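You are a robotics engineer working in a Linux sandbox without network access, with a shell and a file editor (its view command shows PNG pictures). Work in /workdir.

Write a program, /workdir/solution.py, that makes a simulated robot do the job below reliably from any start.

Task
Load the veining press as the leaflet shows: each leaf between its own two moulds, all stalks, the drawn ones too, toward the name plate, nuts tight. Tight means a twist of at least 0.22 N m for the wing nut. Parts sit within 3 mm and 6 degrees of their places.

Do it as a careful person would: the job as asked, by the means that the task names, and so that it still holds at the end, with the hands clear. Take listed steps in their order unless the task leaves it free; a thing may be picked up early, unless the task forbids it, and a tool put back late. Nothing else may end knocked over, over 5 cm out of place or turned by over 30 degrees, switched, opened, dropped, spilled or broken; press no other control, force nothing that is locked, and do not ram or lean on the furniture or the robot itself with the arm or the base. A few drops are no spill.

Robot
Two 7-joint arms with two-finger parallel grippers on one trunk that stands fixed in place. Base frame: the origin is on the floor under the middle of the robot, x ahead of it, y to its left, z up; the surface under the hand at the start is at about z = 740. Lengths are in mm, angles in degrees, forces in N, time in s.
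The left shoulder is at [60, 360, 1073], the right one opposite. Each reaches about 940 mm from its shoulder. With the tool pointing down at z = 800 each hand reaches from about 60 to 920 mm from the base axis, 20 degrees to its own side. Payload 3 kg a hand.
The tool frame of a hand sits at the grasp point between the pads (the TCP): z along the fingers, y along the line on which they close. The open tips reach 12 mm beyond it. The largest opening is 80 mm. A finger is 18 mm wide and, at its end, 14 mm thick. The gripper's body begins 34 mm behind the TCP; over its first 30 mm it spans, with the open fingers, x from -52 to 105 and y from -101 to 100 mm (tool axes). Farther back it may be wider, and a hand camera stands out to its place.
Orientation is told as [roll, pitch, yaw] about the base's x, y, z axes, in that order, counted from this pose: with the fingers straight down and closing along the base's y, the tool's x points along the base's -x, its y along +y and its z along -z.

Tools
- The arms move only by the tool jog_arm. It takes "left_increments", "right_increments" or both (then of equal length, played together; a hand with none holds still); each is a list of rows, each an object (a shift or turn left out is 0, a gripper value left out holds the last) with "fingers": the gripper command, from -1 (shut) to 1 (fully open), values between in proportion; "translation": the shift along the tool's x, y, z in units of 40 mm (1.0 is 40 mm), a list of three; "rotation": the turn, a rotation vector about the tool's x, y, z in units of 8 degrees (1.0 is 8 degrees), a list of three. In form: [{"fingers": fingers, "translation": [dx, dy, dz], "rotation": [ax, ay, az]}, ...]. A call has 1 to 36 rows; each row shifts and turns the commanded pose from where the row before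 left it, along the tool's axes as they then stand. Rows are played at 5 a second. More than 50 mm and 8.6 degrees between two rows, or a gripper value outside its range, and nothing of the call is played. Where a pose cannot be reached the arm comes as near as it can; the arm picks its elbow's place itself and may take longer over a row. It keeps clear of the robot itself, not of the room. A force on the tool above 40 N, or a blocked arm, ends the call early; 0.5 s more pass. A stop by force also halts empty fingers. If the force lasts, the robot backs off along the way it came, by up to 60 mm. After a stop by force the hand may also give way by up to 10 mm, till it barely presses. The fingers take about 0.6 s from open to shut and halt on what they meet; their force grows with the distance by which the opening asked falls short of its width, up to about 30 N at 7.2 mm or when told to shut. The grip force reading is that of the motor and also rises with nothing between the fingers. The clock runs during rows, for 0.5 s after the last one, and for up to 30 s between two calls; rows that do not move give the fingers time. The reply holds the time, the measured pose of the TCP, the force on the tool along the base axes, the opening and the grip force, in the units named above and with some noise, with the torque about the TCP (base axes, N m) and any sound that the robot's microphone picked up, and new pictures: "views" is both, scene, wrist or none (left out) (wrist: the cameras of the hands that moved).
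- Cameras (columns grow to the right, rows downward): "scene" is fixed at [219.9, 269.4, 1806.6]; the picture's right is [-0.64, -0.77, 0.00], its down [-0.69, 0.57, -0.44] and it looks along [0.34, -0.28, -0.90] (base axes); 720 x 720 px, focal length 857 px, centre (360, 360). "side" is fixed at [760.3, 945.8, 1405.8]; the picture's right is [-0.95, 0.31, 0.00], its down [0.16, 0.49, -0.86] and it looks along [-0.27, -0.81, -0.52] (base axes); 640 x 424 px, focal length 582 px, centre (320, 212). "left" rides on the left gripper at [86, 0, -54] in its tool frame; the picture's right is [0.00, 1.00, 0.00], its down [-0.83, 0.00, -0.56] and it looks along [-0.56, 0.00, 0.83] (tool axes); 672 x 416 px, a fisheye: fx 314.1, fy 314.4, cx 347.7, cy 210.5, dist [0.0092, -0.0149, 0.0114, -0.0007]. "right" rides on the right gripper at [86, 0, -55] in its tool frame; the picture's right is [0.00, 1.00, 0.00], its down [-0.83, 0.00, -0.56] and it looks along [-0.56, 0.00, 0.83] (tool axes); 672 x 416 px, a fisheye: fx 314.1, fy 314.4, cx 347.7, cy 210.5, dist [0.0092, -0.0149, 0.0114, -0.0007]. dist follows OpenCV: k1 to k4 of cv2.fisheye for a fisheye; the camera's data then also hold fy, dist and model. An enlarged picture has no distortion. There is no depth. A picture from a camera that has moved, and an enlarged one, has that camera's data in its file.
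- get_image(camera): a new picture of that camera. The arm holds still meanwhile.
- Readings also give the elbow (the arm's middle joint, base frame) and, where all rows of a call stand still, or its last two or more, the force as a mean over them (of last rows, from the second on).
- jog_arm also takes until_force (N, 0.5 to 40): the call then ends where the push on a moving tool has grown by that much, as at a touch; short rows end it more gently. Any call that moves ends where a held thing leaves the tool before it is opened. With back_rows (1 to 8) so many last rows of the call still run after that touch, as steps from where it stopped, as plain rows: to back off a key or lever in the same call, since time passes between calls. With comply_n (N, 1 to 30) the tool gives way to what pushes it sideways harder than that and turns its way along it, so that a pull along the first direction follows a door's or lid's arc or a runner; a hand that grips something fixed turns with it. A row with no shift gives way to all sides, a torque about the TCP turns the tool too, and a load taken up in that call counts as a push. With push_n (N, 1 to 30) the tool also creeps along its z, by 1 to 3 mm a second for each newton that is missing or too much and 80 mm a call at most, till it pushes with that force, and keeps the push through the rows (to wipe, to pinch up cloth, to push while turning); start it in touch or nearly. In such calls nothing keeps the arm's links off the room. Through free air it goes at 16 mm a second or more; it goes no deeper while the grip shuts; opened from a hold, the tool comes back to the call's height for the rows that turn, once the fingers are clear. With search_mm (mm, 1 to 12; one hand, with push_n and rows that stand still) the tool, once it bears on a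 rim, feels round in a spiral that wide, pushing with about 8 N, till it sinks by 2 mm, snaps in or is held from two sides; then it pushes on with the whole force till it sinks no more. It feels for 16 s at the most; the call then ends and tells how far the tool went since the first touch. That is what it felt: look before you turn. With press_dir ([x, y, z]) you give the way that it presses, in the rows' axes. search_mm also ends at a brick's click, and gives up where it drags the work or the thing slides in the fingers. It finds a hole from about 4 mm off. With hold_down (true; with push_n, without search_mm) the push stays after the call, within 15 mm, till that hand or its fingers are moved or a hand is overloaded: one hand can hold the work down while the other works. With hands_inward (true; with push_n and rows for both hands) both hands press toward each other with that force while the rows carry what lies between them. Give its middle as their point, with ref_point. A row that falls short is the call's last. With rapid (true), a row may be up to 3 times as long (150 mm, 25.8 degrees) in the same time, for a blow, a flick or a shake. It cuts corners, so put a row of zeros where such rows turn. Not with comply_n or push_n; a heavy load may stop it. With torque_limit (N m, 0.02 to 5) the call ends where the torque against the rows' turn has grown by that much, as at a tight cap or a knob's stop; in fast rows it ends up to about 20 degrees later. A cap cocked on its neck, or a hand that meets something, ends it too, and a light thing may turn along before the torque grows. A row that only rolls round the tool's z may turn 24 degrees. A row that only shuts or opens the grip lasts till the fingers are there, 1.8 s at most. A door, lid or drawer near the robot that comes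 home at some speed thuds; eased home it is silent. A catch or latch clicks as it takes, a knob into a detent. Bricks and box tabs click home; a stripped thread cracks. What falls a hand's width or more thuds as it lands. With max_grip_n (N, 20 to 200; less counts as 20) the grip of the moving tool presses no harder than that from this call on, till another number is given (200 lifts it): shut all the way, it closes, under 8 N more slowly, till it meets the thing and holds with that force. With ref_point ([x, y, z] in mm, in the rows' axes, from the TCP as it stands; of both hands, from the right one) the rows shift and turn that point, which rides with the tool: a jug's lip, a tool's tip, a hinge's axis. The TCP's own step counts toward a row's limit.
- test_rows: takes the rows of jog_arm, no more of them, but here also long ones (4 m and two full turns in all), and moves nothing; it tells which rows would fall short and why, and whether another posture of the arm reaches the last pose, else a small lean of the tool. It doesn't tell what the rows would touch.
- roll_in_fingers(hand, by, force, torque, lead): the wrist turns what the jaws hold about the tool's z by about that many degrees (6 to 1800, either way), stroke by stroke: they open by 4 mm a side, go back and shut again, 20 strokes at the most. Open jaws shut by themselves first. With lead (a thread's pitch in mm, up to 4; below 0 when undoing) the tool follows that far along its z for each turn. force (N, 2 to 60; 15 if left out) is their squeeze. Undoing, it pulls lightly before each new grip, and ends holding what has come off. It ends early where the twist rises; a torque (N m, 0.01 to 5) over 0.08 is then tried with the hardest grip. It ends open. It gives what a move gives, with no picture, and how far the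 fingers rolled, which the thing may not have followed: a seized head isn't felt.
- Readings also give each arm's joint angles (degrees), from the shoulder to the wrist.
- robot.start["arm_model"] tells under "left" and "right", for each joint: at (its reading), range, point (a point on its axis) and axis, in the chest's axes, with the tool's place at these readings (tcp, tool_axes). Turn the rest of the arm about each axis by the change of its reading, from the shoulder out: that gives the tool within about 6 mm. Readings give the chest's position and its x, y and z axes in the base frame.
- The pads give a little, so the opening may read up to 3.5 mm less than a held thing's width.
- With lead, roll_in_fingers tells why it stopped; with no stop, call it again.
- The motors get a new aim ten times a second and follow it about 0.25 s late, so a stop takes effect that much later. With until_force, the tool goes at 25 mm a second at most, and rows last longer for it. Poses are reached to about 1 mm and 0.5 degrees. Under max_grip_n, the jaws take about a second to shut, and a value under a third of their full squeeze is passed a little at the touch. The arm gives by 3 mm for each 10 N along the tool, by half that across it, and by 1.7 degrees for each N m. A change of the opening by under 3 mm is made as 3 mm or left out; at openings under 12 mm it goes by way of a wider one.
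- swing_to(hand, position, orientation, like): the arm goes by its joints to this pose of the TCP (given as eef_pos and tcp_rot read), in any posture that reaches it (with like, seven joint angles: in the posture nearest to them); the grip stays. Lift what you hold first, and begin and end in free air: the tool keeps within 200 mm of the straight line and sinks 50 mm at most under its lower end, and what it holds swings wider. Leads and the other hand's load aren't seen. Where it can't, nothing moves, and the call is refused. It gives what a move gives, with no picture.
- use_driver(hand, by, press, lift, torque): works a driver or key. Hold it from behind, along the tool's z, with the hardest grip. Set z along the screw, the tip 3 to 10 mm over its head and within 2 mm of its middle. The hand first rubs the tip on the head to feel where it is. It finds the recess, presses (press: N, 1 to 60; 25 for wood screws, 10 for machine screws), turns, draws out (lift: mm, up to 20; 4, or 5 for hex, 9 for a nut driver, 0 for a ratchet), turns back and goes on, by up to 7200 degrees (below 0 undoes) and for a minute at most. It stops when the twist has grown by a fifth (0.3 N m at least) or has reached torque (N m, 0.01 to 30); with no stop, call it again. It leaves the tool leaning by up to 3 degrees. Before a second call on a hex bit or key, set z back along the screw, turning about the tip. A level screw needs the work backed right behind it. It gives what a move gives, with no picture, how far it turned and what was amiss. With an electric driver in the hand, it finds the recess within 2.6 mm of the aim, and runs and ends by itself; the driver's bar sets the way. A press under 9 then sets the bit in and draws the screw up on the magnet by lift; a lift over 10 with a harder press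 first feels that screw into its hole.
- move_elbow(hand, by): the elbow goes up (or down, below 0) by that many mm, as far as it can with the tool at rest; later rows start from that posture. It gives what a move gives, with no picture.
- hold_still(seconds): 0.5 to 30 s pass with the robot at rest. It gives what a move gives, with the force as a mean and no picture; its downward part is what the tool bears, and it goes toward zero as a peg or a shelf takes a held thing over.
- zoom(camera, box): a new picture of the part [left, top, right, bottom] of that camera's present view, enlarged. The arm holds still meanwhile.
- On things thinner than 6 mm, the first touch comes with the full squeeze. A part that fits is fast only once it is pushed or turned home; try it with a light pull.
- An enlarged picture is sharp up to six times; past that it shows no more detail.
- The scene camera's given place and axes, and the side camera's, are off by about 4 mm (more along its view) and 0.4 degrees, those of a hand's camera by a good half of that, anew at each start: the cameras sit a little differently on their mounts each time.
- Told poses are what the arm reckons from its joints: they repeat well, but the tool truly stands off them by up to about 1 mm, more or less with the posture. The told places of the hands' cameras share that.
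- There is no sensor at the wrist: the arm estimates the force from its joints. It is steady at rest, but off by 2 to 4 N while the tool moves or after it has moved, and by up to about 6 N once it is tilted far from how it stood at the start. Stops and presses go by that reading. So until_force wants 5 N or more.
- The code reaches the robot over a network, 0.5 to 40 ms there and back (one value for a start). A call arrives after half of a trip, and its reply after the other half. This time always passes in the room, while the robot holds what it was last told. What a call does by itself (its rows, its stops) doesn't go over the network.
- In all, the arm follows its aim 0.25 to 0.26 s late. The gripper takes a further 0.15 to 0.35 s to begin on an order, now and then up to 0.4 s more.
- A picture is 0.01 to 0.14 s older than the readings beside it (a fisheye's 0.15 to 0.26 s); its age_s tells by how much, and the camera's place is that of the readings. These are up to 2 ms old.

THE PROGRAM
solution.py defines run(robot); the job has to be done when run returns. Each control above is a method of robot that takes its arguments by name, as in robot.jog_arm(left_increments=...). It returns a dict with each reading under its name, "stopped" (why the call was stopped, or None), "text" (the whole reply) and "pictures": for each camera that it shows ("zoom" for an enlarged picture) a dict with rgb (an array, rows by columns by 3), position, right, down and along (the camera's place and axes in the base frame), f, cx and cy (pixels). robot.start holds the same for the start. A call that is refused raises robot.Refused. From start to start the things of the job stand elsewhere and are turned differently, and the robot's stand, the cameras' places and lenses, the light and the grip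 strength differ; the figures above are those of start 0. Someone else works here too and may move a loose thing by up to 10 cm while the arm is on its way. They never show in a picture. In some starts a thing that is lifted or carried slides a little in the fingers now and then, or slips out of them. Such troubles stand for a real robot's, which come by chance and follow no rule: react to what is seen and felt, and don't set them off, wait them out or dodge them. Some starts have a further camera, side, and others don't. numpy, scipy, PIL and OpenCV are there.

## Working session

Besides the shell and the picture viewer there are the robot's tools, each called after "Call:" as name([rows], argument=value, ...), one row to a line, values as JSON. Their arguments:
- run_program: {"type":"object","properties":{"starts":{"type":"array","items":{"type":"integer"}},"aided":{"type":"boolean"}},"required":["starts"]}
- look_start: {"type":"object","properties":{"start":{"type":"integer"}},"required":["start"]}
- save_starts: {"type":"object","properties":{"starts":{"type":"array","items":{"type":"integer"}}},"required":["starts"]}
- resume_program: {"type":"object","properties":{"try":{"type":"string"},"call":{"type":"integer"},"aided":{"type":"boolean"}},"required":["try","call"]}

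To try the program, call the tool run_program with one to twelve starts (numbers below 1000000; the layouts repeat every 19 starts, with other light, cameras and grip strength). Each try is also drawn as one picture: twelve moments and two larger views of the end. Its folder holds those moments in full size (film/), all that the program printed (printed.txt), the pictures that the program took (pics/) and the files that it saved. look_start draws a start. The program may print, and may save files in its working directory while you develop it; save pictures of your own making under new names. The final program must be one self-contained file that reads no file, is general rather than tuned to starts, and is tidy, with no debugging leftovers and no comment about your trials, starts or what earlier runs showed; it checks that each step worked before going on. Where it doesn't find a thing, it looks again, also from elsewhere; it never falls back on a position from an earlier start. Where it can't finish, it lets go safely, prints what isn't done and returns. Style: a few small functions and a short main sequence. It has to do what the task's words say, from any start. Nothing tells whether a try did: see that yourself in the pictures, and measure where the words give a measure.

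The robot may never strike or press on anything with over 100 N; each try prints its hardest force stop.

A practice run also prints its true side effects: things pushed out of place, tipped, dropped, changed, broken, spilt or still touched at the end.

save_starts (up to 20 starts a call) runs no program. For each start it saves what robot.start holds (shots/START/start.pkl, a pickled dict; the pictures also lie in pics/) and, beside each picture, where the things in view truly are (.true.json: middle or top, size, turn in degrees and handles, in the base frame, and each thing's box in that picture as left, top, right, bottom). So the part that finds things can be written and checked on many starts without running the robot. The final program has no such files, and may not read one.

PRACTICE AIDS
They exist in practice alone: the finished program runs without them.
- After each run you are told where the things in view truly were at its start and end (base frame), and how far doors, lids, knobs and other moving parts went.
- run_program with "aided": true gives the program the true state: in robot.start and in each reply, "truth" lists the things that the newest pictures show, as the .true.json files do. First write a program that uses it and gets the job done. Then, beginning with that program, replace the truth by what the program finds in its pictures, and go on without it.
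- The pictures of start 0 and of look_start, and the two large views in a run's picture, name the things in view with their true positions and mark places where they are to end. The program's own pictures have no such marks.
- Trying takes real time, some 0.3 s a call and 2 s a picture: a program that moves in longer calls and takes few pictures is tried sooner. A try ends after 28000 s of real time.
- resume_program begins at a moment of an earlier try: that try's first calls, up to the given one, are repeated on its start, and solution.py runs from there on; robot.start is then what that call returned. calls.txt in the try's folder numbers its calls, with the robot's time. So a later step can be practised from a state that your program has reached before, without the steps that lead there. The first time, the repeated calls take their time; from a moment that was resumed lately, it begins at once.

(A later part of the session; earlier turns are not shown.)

View /tmp/a.png

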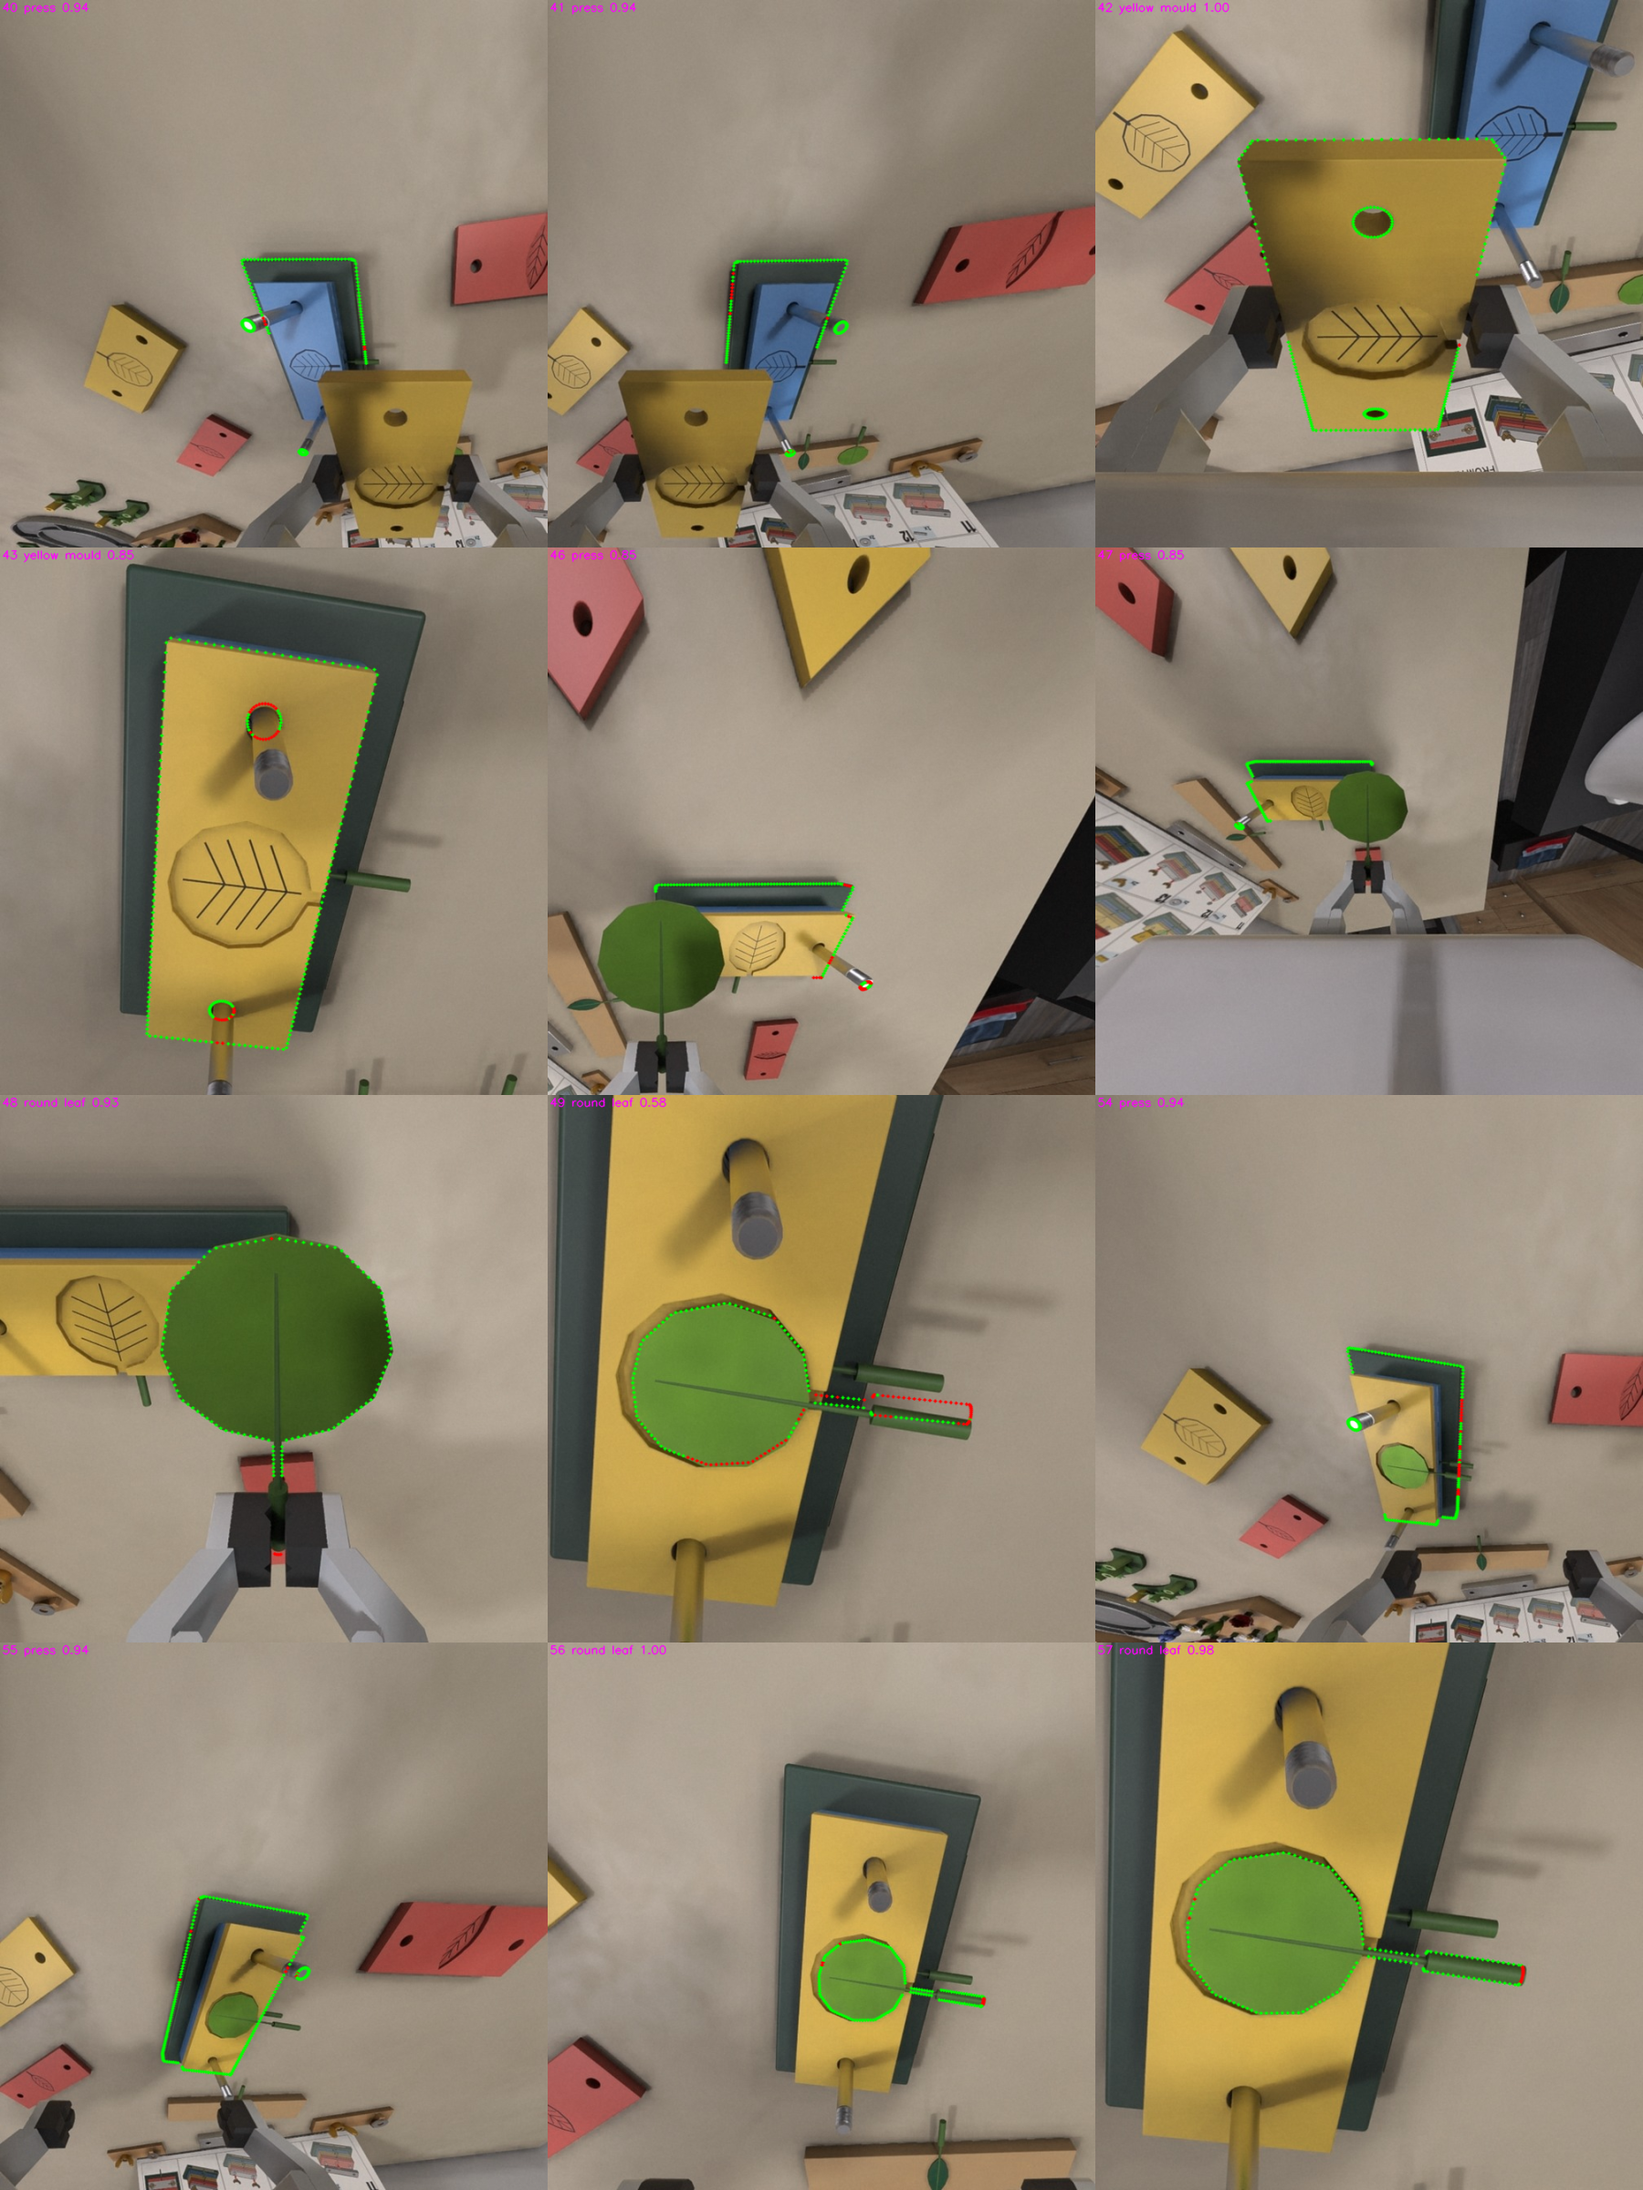

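```bash
cd /workdir; python dev/show.py 043_start107 "[63,69,75,81,95,102]" 3 600; tail -30 runs/043_start107/printed.txt | cut -c1-250 | grep -v '^\.\.\.' | tail -8; for r in runs/04[0-3]*; do awk -v r=$r '/=====/{s=($0~/lay_leaf/)} s&&(/lower touch/||/Setback/){print r,$0} s&&/fit .*leaf/{l=$0} /=====/&&l{print r,l; l=""}' $r/printed.txt | cut -c1-190; done
```

```text
[803 1147s] measure press bar v151 None q0.32
[808 1153s] measure press bar v152 None q0.44
[815 1165s] measure press bar v153 None q0.30
[819 1173s] measure press bar v154 None q0.35
[826 1184s] measure press bar v155 None q0.40
Setback: no press bar was found
Stopped: too many setbacks. Not done: press bar, looking for the small parts, washer, washer, wing nut, wing nut, last check of a nut, last check of a nut
END real 851 s
runs/040_start103 [159 210s]   fit rose leaf v32 q0.99 [510.5 118.9 766.2] y-7.2 t0.6 d [ 1.2 -0.5  0.1  0.4 -0.4 -0.2]
runs/040_start103 [273 382s]   fit round leaf v51 q1.00 [510.  119.5 787. ] y-6.9 t0.9 d [ 0.3  0.2  0.2  0.6 -0.7  0.1]
runs/040_start103 [382 543s]   fit willow leaf v69 q0.99 [509.5 120.2 806.1] y-7.1 t0.5 d [ 0.1  0.4 -0.3  0.5 -0.  -0. ]
runs/040_start105 [153 206s]   fit rose leaf v30 q1.00 [517.3 234.3 766.2] y-28.3 t0.7 d [-0.   0.3 -0.2  0.5 -0.4  0.7]
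runs/040_start105 Setback: the round leaf does not lie in its hollow
runs/040_start105 Setback: the round leaf does not lie in its hollow
runs/040_start105 Setback: the round leaf does not lie in its hollow
runs/040_start105 [456 602s]   fit round leaf v91 q0.76 [514.8 235.2 786.1] y-29.3 t0.6 d [-2.7 -0.8 -0.6 -0.4  0.4 -0.3]
runs/040_start105 Setback: the willow leaf does not lie in its hollow
runs/040_start105 Setback: the press cannot be measured
runs/040_start105 Setback: the press cannot be measured
runs/040_start105 Setback: the willow leaf is not in the fingers
runs/040_start105 Setback: the willow leaf is not in the fingers
runs/040_start105 Setback: the willow leaf does not lie in its hollow
runs/041_start105 [152 204s]   fit rose leaf v30 q1.00 [517.3 234.7 766. ] y-29.4 t0.5 d [-0.4  0.  -0.2  0.5 -0.3 -0.3]
runs/041_start105 [265 369s]   fit round leaf v49 q1.00 [517.4 233.9 786.2] y-29.4 t1.0 d [-0.1  0.2 -0.   0.7 -0.7 -0.3]
runs/041_start105 [370 515s]   fit willow leaf v67 q0.98 [517.8 234.9 805.9] y-28.9 t0.3 d [ 0.   0.4 -0.3  0.4 -0.1 -0. ]
runs/041_start109 [160 219s]   fit rose leaf v32 q0.99 [540.   -7.1 765.9] y71.8 t0.5 d [-0.2  0.6 -0.1  0.5 -0.3  0.2]
runs/041_start109 [271 382s]   fit round leaf v51 q0.97 [540.4  -8.1 787.4] y71.3 t0.6 d [-0.6  0.7  0.3  0.5  0.4 -0.1]
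runs/041_start109 [456 635s]   fit willow leaf v87 q0.97 [539.8  -7.9 806.2] y70.9 t0.3 d [-0.3  0.6 -0.3  0.3 -0.  -0.2]
runs/041_start110 [164 232s]   fit rose leaf v32 q0.98 [392.4 114.4 765.4] y-169.5 t0.7 d [-0.4 -0.6 -0.   0.7  0.2 -0.2]
runs/041_start110 [277 400s]   fit round leaf v51 q1.00 [393.1 112.2 786.4] y-169.2 t0.9 d [-0.2  1.2  0.7  0.7  0.5  0.2]
runs/041_start110 [386 560s]   fit willow leaf v69 q0.98 [393.  113.1 805.1] y-169.0 t0.7 d [-0.7  1.  -0.7  0.6 -0.3  0.2]
runs/043_start104 [156 218s]   fit rose leaf v30 q1.00 [532.7 172.3 765.9] y-137.5 t0.6 d [ 0.   0.5  0.1  0.4  0.4 -0.2]
runs/043_start104 [267 385s]   fit round leaf v49 q0.98 [533.6 173.  786.4] y-136.8 t0.8 d [-0.5  0.4  0.3  0.6  0.5 -0. ]
runs/043_start104 [377 546s]   fit willow leaf v67 q0.97 [533.4 171.8 806.1] y-136.9 t0.3 d [-0.4  0.6  0.1  0.3  0.1  0.4]
runs/043_start106 [162 226s]   fit rose leaf v32 q0.97 [382.2  97.1 766.4] y-168.4 t0.6 d [-0.2 -0.4  0.1  0.4  0.4  0.2]
runs/043_start106 [275 396s]   fit round leaf v51 q0.98 [383.5  95.5 787.8] y-168.5 t0.9 d [-0.9  0.7  0.9  0.5  0.8  0.2]
runs/043_start106 [384 554s]   fit willow leaf v69 q0.96 [383.1  96.6 806.2] y-168.7 t0.2 d [-1.1  0.   0.1  0.2  0.1 -0. ]
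runs/043_start107 [153 213s]   fit rose leaf v30 q0.99 [520.6 223.4 766.2] y-205.3 t0.8 d [ 0.5 -0.4  0.1  0.7  0.5 -0.9]
runs/043_start107 [260 381s] lower touch 2.0 at [541.8 269.1 796.4] aim [541.9 269.  794.4]
runs/043_start107 Setback: the round leaf does not lie in its hollow
runs/043_start107 [301 431s]   fit round leaf v57 q0.98 [520.9 223.5 788.3] y-205.9 t1.7 d [ 0.3 -1.7  1.9 -1.3  1.1 -1.5]
runs/043_start107 [406 582s]   fit willow leaf v75 q0.98 [522.1 222.8 807.2] y-204.6 t0.7 d [-0.8  0.   0.8 -0.7  0.1 -0.3]
runs/043_start112 [203 274s]   fit rose leaf v41 q0.99 [506.   45.3 766.4] y-143.6 t0.6 d [ 0.2 -0.3 -0.1  0.5  0.3 -0.2]
runs/043_start112 Setback: the right arm was stopped: stopped in row 4 (right hand): the held thing left the tool; the commanded pose is now the measured one
runs/043_start112 [356 502s]   fit round leaf v68 q0.95 [506.4  43.7 786.6] y-143.9 t0.4 d [ 1.1  0.2  0.1  0.4  0.2 -0.3]
runs/043_start112 [468 665s]   fit willow leaf v86 q0.97 [507.5  44.9 806.5] y-143.1 t0.3 d [-0.6  0.4  0.1  0.3  0.1  0.3]
```

View /tmp/a.png

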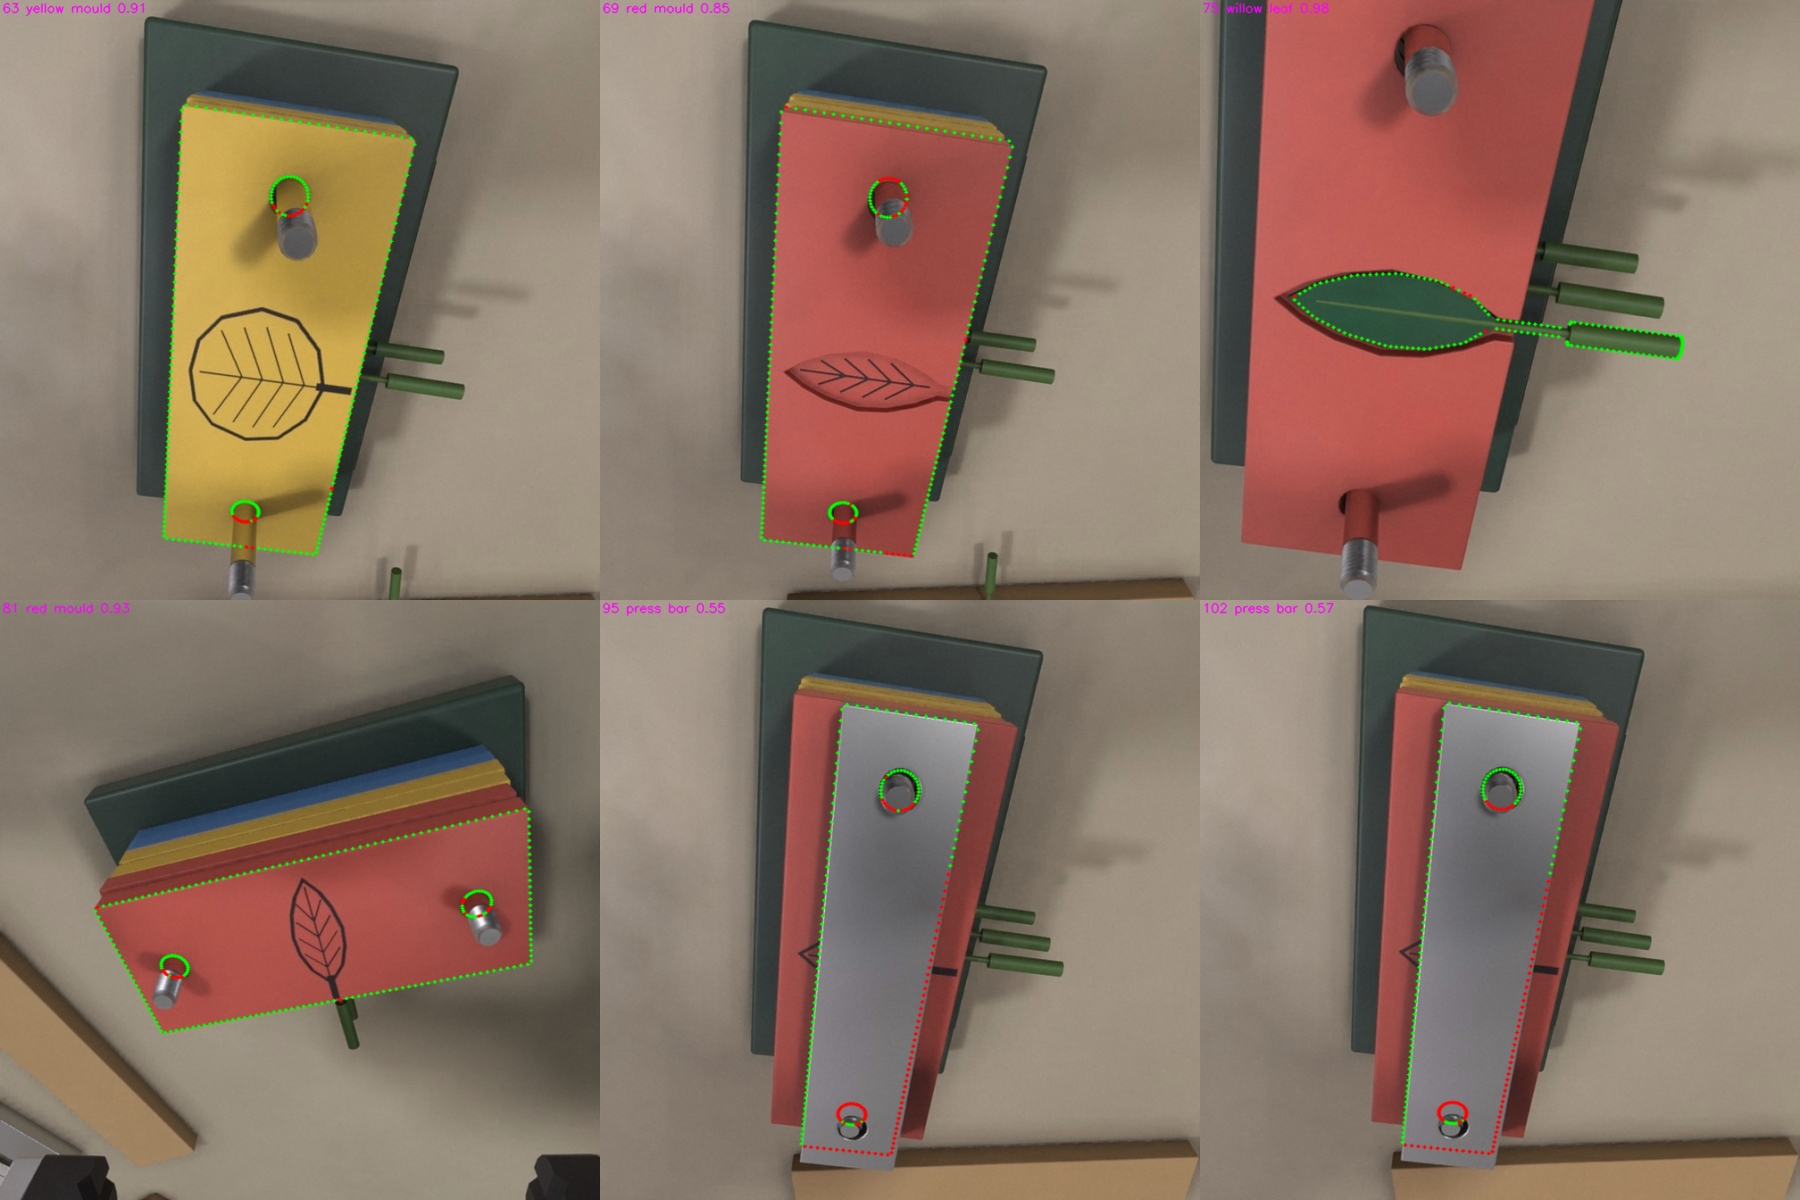

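```bash
cd /workdir; awk '/===== 5 /,/===== 6 /' runs/043_start112/printed.txt | cut -c1-200; sed -n '285,300p' runs/043_start112/calls.txt | cut -c1-200; awk '/===== 14 /,/===== 15 /' runs/043_start112/printed.txt | grep -v 'fit press\|grip_wings' | cut -c1-200
```

```text
[277 379s] ===== 5 lay_leaf round leaf
[277 379s] candidates round leaf [[690, 174], [714, 34], [590, 166], [700, 106], [618, 8]]
[281 386s] measure round leaf v54 [689.5 173.8 755.1] y-80.2 t0.2 q1.00
[284 393s] plan 35 grips: right grip [639.5 165.2 762.9] y-170.2 t5.2 w-148 goal [507.4  44.6 787.8] y-143.4 t0.0 w-80 lean 5
[289 404s]   fit round leaf v55 q0.96 [689.1 174.1 755.4] y-80.2 t0.2 d [-0.3 -0.3  0.4 -0.1 -0.  -0. ]
[294 412s] take round leaf w 3.7
[295 413s] jog stopped in row 4 (right hand): the held thing left the tool; the commanded pose is now the measured one
Setback: the right arm was stopped: stopped in row 4 (right hand): the held thing left the tool; the commanded pose is now the measured one
[319 447s]   fit press v60 q0.96 [507.4  44.2 740.5] y-143.5 t0.0 d [ 0.2  0.4  0.5  0.   0.  -0.2]
[319 447s]   fit press v60 q0.96 [507.4  44.2 740.5] y-143.5 t0.0 d [ 0.2  0.4  0.5  0.   0.  -0.2]
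[323 451s] measure round leaf v62 None q0.30
[323 451s] candidates round leaf [[710, 160], [604, 80], [804, 126], [740, 84], [754, 126]]
[327 458s] measure round leaf v63 [709.5 158.1 755.1] y66.5 t14.3 q0.98
[328 458s] plan 3 grips: left grip [756.2 139.3 756.6] y-22.0 t10.1 w-4 goal [507.4  44.2 787.5] y-143.5 t0.0 w-200 lean 5
[333 464s]   fit round leaf v64 q0.94 [709.1 158.1 756.2] y66.6 t14.6 d [-0.2  0.4  0.2  0.3  0.   0.1]
[338 472s] take round leaf w 3.7
[344 483s]   fit press v65 q0.94 [507.2  44.5 740.5] y-143.6 t0.0 d [-0.1 -0.4  0.5 -0.  -0.  -0.1]
[344 483s]   fit press v65 q0.94 [507.2  44.5 740.5] y-143.6 t0.0 d [-0.1 -0.4  0.5 -0.  -0.  -0.1]
[346 484s]   fit round leaf v67 q0.88 [474.  -43.5 879.9] y-143.7 t3.5 d [-0.   0.3  0.1 -0.9  3.5  0. ]
[346 484s]   fit round leaf v67 q0.91 [474.2 -43.9 880.6] y-143.9 t5.1 d [ 0.1  0.8  0.8 -0.6  5.2 -0.2]
[356 502s]   fit round leaf v68 q0.95 [506.4  43.7 786.6] y-143.9 t0.4 d [ 1.1  0.2  0.1  0.4  0.2 -0.3]
[356 502s] ===== 6 stack_plate yellow mould True
285 394.7 s jog_arm
286 401.4 s jog_arm
287 402.7 s jog_arm
288 403.8 s hold_still
289 403.8 s zoom
290 404.9 s jog_arm
291 406.9 s jog_arm
292 408.4 s jog_arm
293 409.9 s jog_arm
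294 411.8 s jog_arm
295 412.9 s jog_arm
296 414.1 s jog_arm
297 415.4 s jog_arm
298 417.1 s jog_arm
299 422.4 s jog_arm
300 423.5 s hold_still
[709 991s] ===== 14 fasten_nut -52.0
[709 991s] candidates wing nut [[816, -144], [806, 262]]
[724 1012s] nut_pose v132 q0.98 [ 815.7 -144.5  747.5] y-89.9 t0.2
[724 1012s] measure wing nut v132 [ 815.7 -144.5  747.5] y-89.9 t0.2 q0.98
[725 1012s] plan 330 grips: right grip [ 815.7 -144.6  766.5] y0.1 t0.0 w16 goal [548.3  75.8 836.5] y36.6 t0.0 w-85 lean 0
[731 1023s]   fit wing nut v135 q1.00 [ 815.8 -144.5  747.6] y-89.9 t0.2 d [-0.   0.   0.1  0.1 -0.1  0.1]
[735 1029s] jog stopped in row 5 (right hand): the held thing left the tool; the commanded pose is now the measured one
Setback: the right arm was stopped: stopped in row 5 (right hand): the held thing left the tool; the commanded pose is now the measured one
[754 1056s] candidates nut board [[794, 274], [682, 152], [700, 44], [806, -118], [710, 202]]
[768 1076s] measure_boards ['[802.3 272.8 739.9] y87.4 t0.0', '[ 815.6 -119.3  740. ] y-270.0 t0.0']
[776 1089s] candidates wing nut [[816, -142], [804, 262]]
[793 1115s] nut_pose v146 q0.97 [ 816.1 -143.4  747.2] y-269.9 t0.3
[793 1115s] measure wing nut v146 [ 816.1 -143.4  747.2] y-269.9 t0.3 q0.97
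[794 1115s] plan 327 grips: right grip [ 816.  -143.4  766.2] y0.1 t0.0 w16 goal [549.1  75.  836.1] y-143.6 t0.0 w-85 lean 0
[800 1126s]   fit wing nut v149 q1.00 [ 816.  -143.3  747.4] y-270.0 t0.2 d [ 0.   0.1  0.1  0.   0.  -0.1]
[805 1133s] take wing nut w 38.8
[806 1138s] SOUND ['heard: thud']
[806 1138s] jog stopped in row 19 (right hand): the held thing left the tool; the commanded pose is now the measured one
Setback: the right arm was stopped: stopped in row 19 (right hand): the held thing left the tool; the commanded pose is now the measured one
[824 1165s] candidates nut board [[812, -118], [794, 274], [684, 150], [702, 42], [712, 200]]
[834 1184s] measure_boards ['[ 815.9 -119.2  740. ] y90.0 t0.0', '[802.4 272.8 739.9] y87.3 t0.0']
[840 1190s] candidates wing nut [[804, 262], [732, -16]]
[855 1209s] nut_pose v158 q0.94 [795.3 266.1 758.4] y-249.0 t105.0
[855 1209s] measure wing nut v158 [795.3 266.1 758.4] y-249.0 t105.0 q0.94
[855 1209s] plan 50 grips: none
[855 1209s] plan 50 grips: none
[856 1209s] plan 20 grips: left grip [826.3 268.8 764. ] y0.0 t25.0 w7 goal [756.3 264.8 740. ] y-90.0 t0.0 w7 lean 25
[864 1228s] pull wing nut by 60
[879 1246s] nut_pose v161 q0.83 [747.8 256.5 747.3] y-160.3 t87.1
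[879 1246s] measure wing nut v161 [747.8 256.5 747.3] y-160.3 t87.1 q0.89
[879 1246s] plan 172 grips: none
[880 1246s] plan 172 grips: left grip [764.7 259.4 755.5] y-171.0 t5.0 w-163 goal [572.  298.  744.6] y90.0 t28.0 w21 lean 55
[886 1261s]   fit wing nut v164 q0.99 [747.8 256.8 748. ] y-162.7 t87.6 d [-0.2 -0.4  0.  -0.6  0.3 -0.5]
[888 1264s] lower touch 5.0 at [765.2 258.9 760.8] aim [764.6 259.6 755.8]
Setback: the fingers are blocked beside the wing nut
[907 1293s] candidates nut board [[812, -118], [798, 268], [684, 150], [702, 42], [714, 190]]
[915 1307s] measure_boards ['[ 816.  -119.3  740. ] y-270.0 t0.0', '[798.3 268.7 739.9] y87.0 t0.0']
[921 1314s] candidates wing nut [[732, -16], [754, 256]]
[936 1333s] nut_pose v173 q0.88 [730.4 -12.6 743.2] y-247.0 t30.9
[936 1333s] measure wing nut v173 [730.4 -12.6 743.2] y-247.0 t30.9 q0.88
[936 1333s] plan 448 grips: none
[937 1333s] plan 448 grips: left grip [734.  -19.5 766.3] y-163.1 t15.0 w-134 goal [568.  296.  747.6] y-120.0 t28.0 w-15 lean 27
[943 1355s]   fit wing nut v176 q1.00 [730.8 -12.2 744.1] y-247.3 t30.7 d [ 0.3 -0.5  0.1 -0.2  0.2 -0.2]
Setback: the wing nut is not in the fingers
[965 1388s] candidates nut board [[686, 138], [796, 270], [810, -118], [704, 30], [716, 180]]
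[978 1411s] measure_boards ['[798.5 268.5 739.9] y86.9 t0.0', '[ 816.1 -119.3  740. ] y-270.0 t0.0']
[986 1424s] candidates wing nut [[738, -30], [754, 258]]
[1001 1443s] nut_pose v186 q0.86 [734.2 -22.4 744.8] y-80.3 t42.2
[1001 1443s] measure wing nut v186 [734.2 -22.4 744.8] y-80.3 t42.2 q0.86
[1001 1443s] plan 442 grips: none
[1001 1443s] plan 442 grips: none
[1005 1467s] plan 115 grips: right grip [752.9 -26.8 755.6] y0.0 t20.0 w26 goal [681.5 -26.8 740. ] y-90.0 t0.0 w28 lean 20
[1012 1481s] pull wing nut by 60
[1027 1498s] nut_pose v189 q0.98 [675.6 -28.2 741.1] y-241.4 t11.1
[1027 1498s] measure wing nut v189 [675.6 -28.2 741.1] y-241.4 t11.1 q0.98
[1027 1498s] plan 537 grips: none
[1028 1498s] plan 537 grips: right grip [676.1 -31.3 760.2] y29.3 t0.0 w-1 goal [ 548. -212.  744.] y-210.0 t0.0 w-44 lean 11
[1034 1517s]   fit wing nut v192 q1.00 [675.7 -28.4 741.5] y-241.3 t11.0 d [-0.2  0.   0.1 -0.1  0.1  0.2]
[1036 1520s] lower touch 6.4 at [676.7 -30.8 766.6] aim [676.3 -31.5 760.2]
Setback: the fingers are blocked beside the wing nut
[1055 1545s] candidates nut board [[812, -118], [798, 268], [666, 148], [654, 40], [708, 184]]
[1065 1562s] measure_boards ['[ 815.9 -119.4  740. ] y90.0 t0.0', '[798.5 268.1 740. ] y87.2 t0.0']
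[1071 1569s] candidates wing nut [[754, 256], [672, -28]]
[1086 1588s] nut_pose v201 q0.82 [747.6 256.7 747.7] y-160.0 t87.0
[1086 1588s] measure wing nut v201 [747.6 256.7 747.7] y-160.0 t87.0 q0.82
[1086 1588s] plan 118 grips: none
[1087 1588s] plan 118 grips: left grip [760.9 259.  754.5] y-171.0 t0.0 w-163 goal [570.  298.  748.2] y90.0 t33.0 w20 lean 56
[1093 1602s]   fit wing nut v204 q0.98 [747.6 256.9 747.8] y-162.5 t87.6 d [-0.2 -0.2  0.  -0.7  0.2 -0.3]
[1099 1612s] take wing nut w 37.4
[1101 1614s]   fit wing nut v205 q1.00 [747.1 257.5 881. ] y-166.4 t88.8 d [-0.3 -0.2  0.  -1.1 -0.5 -0.6]
[1101 1614s]   fit wing nut v205 q1.00 [748.  257.8 881.6] y-168.2 t89.1 d [-0.2 -0.8  0.9 -1.6  0.  -0.4]
[1122 1648s] nut_pose v206 q0.98 [569.6 296.  739.9] y81.4 t0.2
[1122 1648s] measure wing nut v206 [569.6 296.  739.9] y81.4 t0.2 q0.98
[1123 1648s] plan 580 grips: left grip [569.5 296.  759. ] y-8.6 t0.0 w-1 goal [549.4  74.9 836.1] y36.4 t0.0 w-23 lean 0
[1129 1659s]   fit wing nut v209 q1.00 [569.4 295.8 740. ] y81.4 t0.3 d [-0.2  0.2  0.  -0.1  0.   0. ]
[1134 1667s] take wing nut w 38.8
[1142 1676s]   fit wing nut v212 q0.98 [582.2  13.8 871.7] y-209.6 t0.0 d [ 0.  -0.1  0.1 -0.1 -0.1  0.1]
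[1142 1676s]   fit wing nut v212 q0.98 [582.4  14.2 871.4] y-209.3 t0.5 d [ 0.  -0.6 -0.1 -0.5 -0.3  0.4]
[1147 1682s] lower touch -0.2 at [549.2  75.2 856.1] aim [549.5  75.2 856.3]
[1149 1691s] press_down {} to [549.3  75.2 854.6] w38.8 F[-2.   1.3  4.1] 
[1238 1809s] run_down from [549.4  75.3 836.3] y-121.9 t0.0 strokes ['3.4/0.5', '3.4/0.5', '3.7/0.5', '5.1/0.5']
[1238 1809s] ===== 15 fasten_nut 52.0
```

```bash
cd /workdir; python dev/show.py 043_start112 "[54,63,67,68,158,159,164,173,176,186,189,192]" 4 480; cat runs/043_start112/film/../printed.txt | tail -3 | cut -c1-200; ls runs/043_start112 runs/043_start112/pics | head -20; ls dev
```

```text
Setback: the fingers are blocked beside the wing nut
Stopped: too many setbacks. Not done: wing nut, last check of a nut, last check of a nut
END real 1881 s
runs/043_start112:
calls.txt
film
film.png
pics
printed.txt
solution.py
states.pkl
views.pkl

runs/043_start112/pics:
000_left.json
000_left.png
000_right.json
000_right.png
000_scene.json
000_scene.png
000_side.json
000_side.png
007_zoom.json
base.py
c1.py
c2.py
c3.py
cal2.pkl
cals.pkl
collect.py
collect2.py
core.py
e1.py
e2.py
e3.py
e4.py
e5.py
ed.py
ev.sh
exp1.py
g1.py
lay.py
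mont.py
off.py
pm.py
q.py
q2.py
q3.py
show.py
t_bias.py
t_cal.py
t_close.py
t_col.py
t_col2.py
t_cov.py
t_lay.py
t_map.py
t_np.py
t_np2.py
t_np3.py
t_nut.py
t_right.py
t_rm.py
t_seat.py
t_shape.py
t_spot.py
t_tell.py
t_tell2.py
t_wash.py
trace.py
vm.py
```

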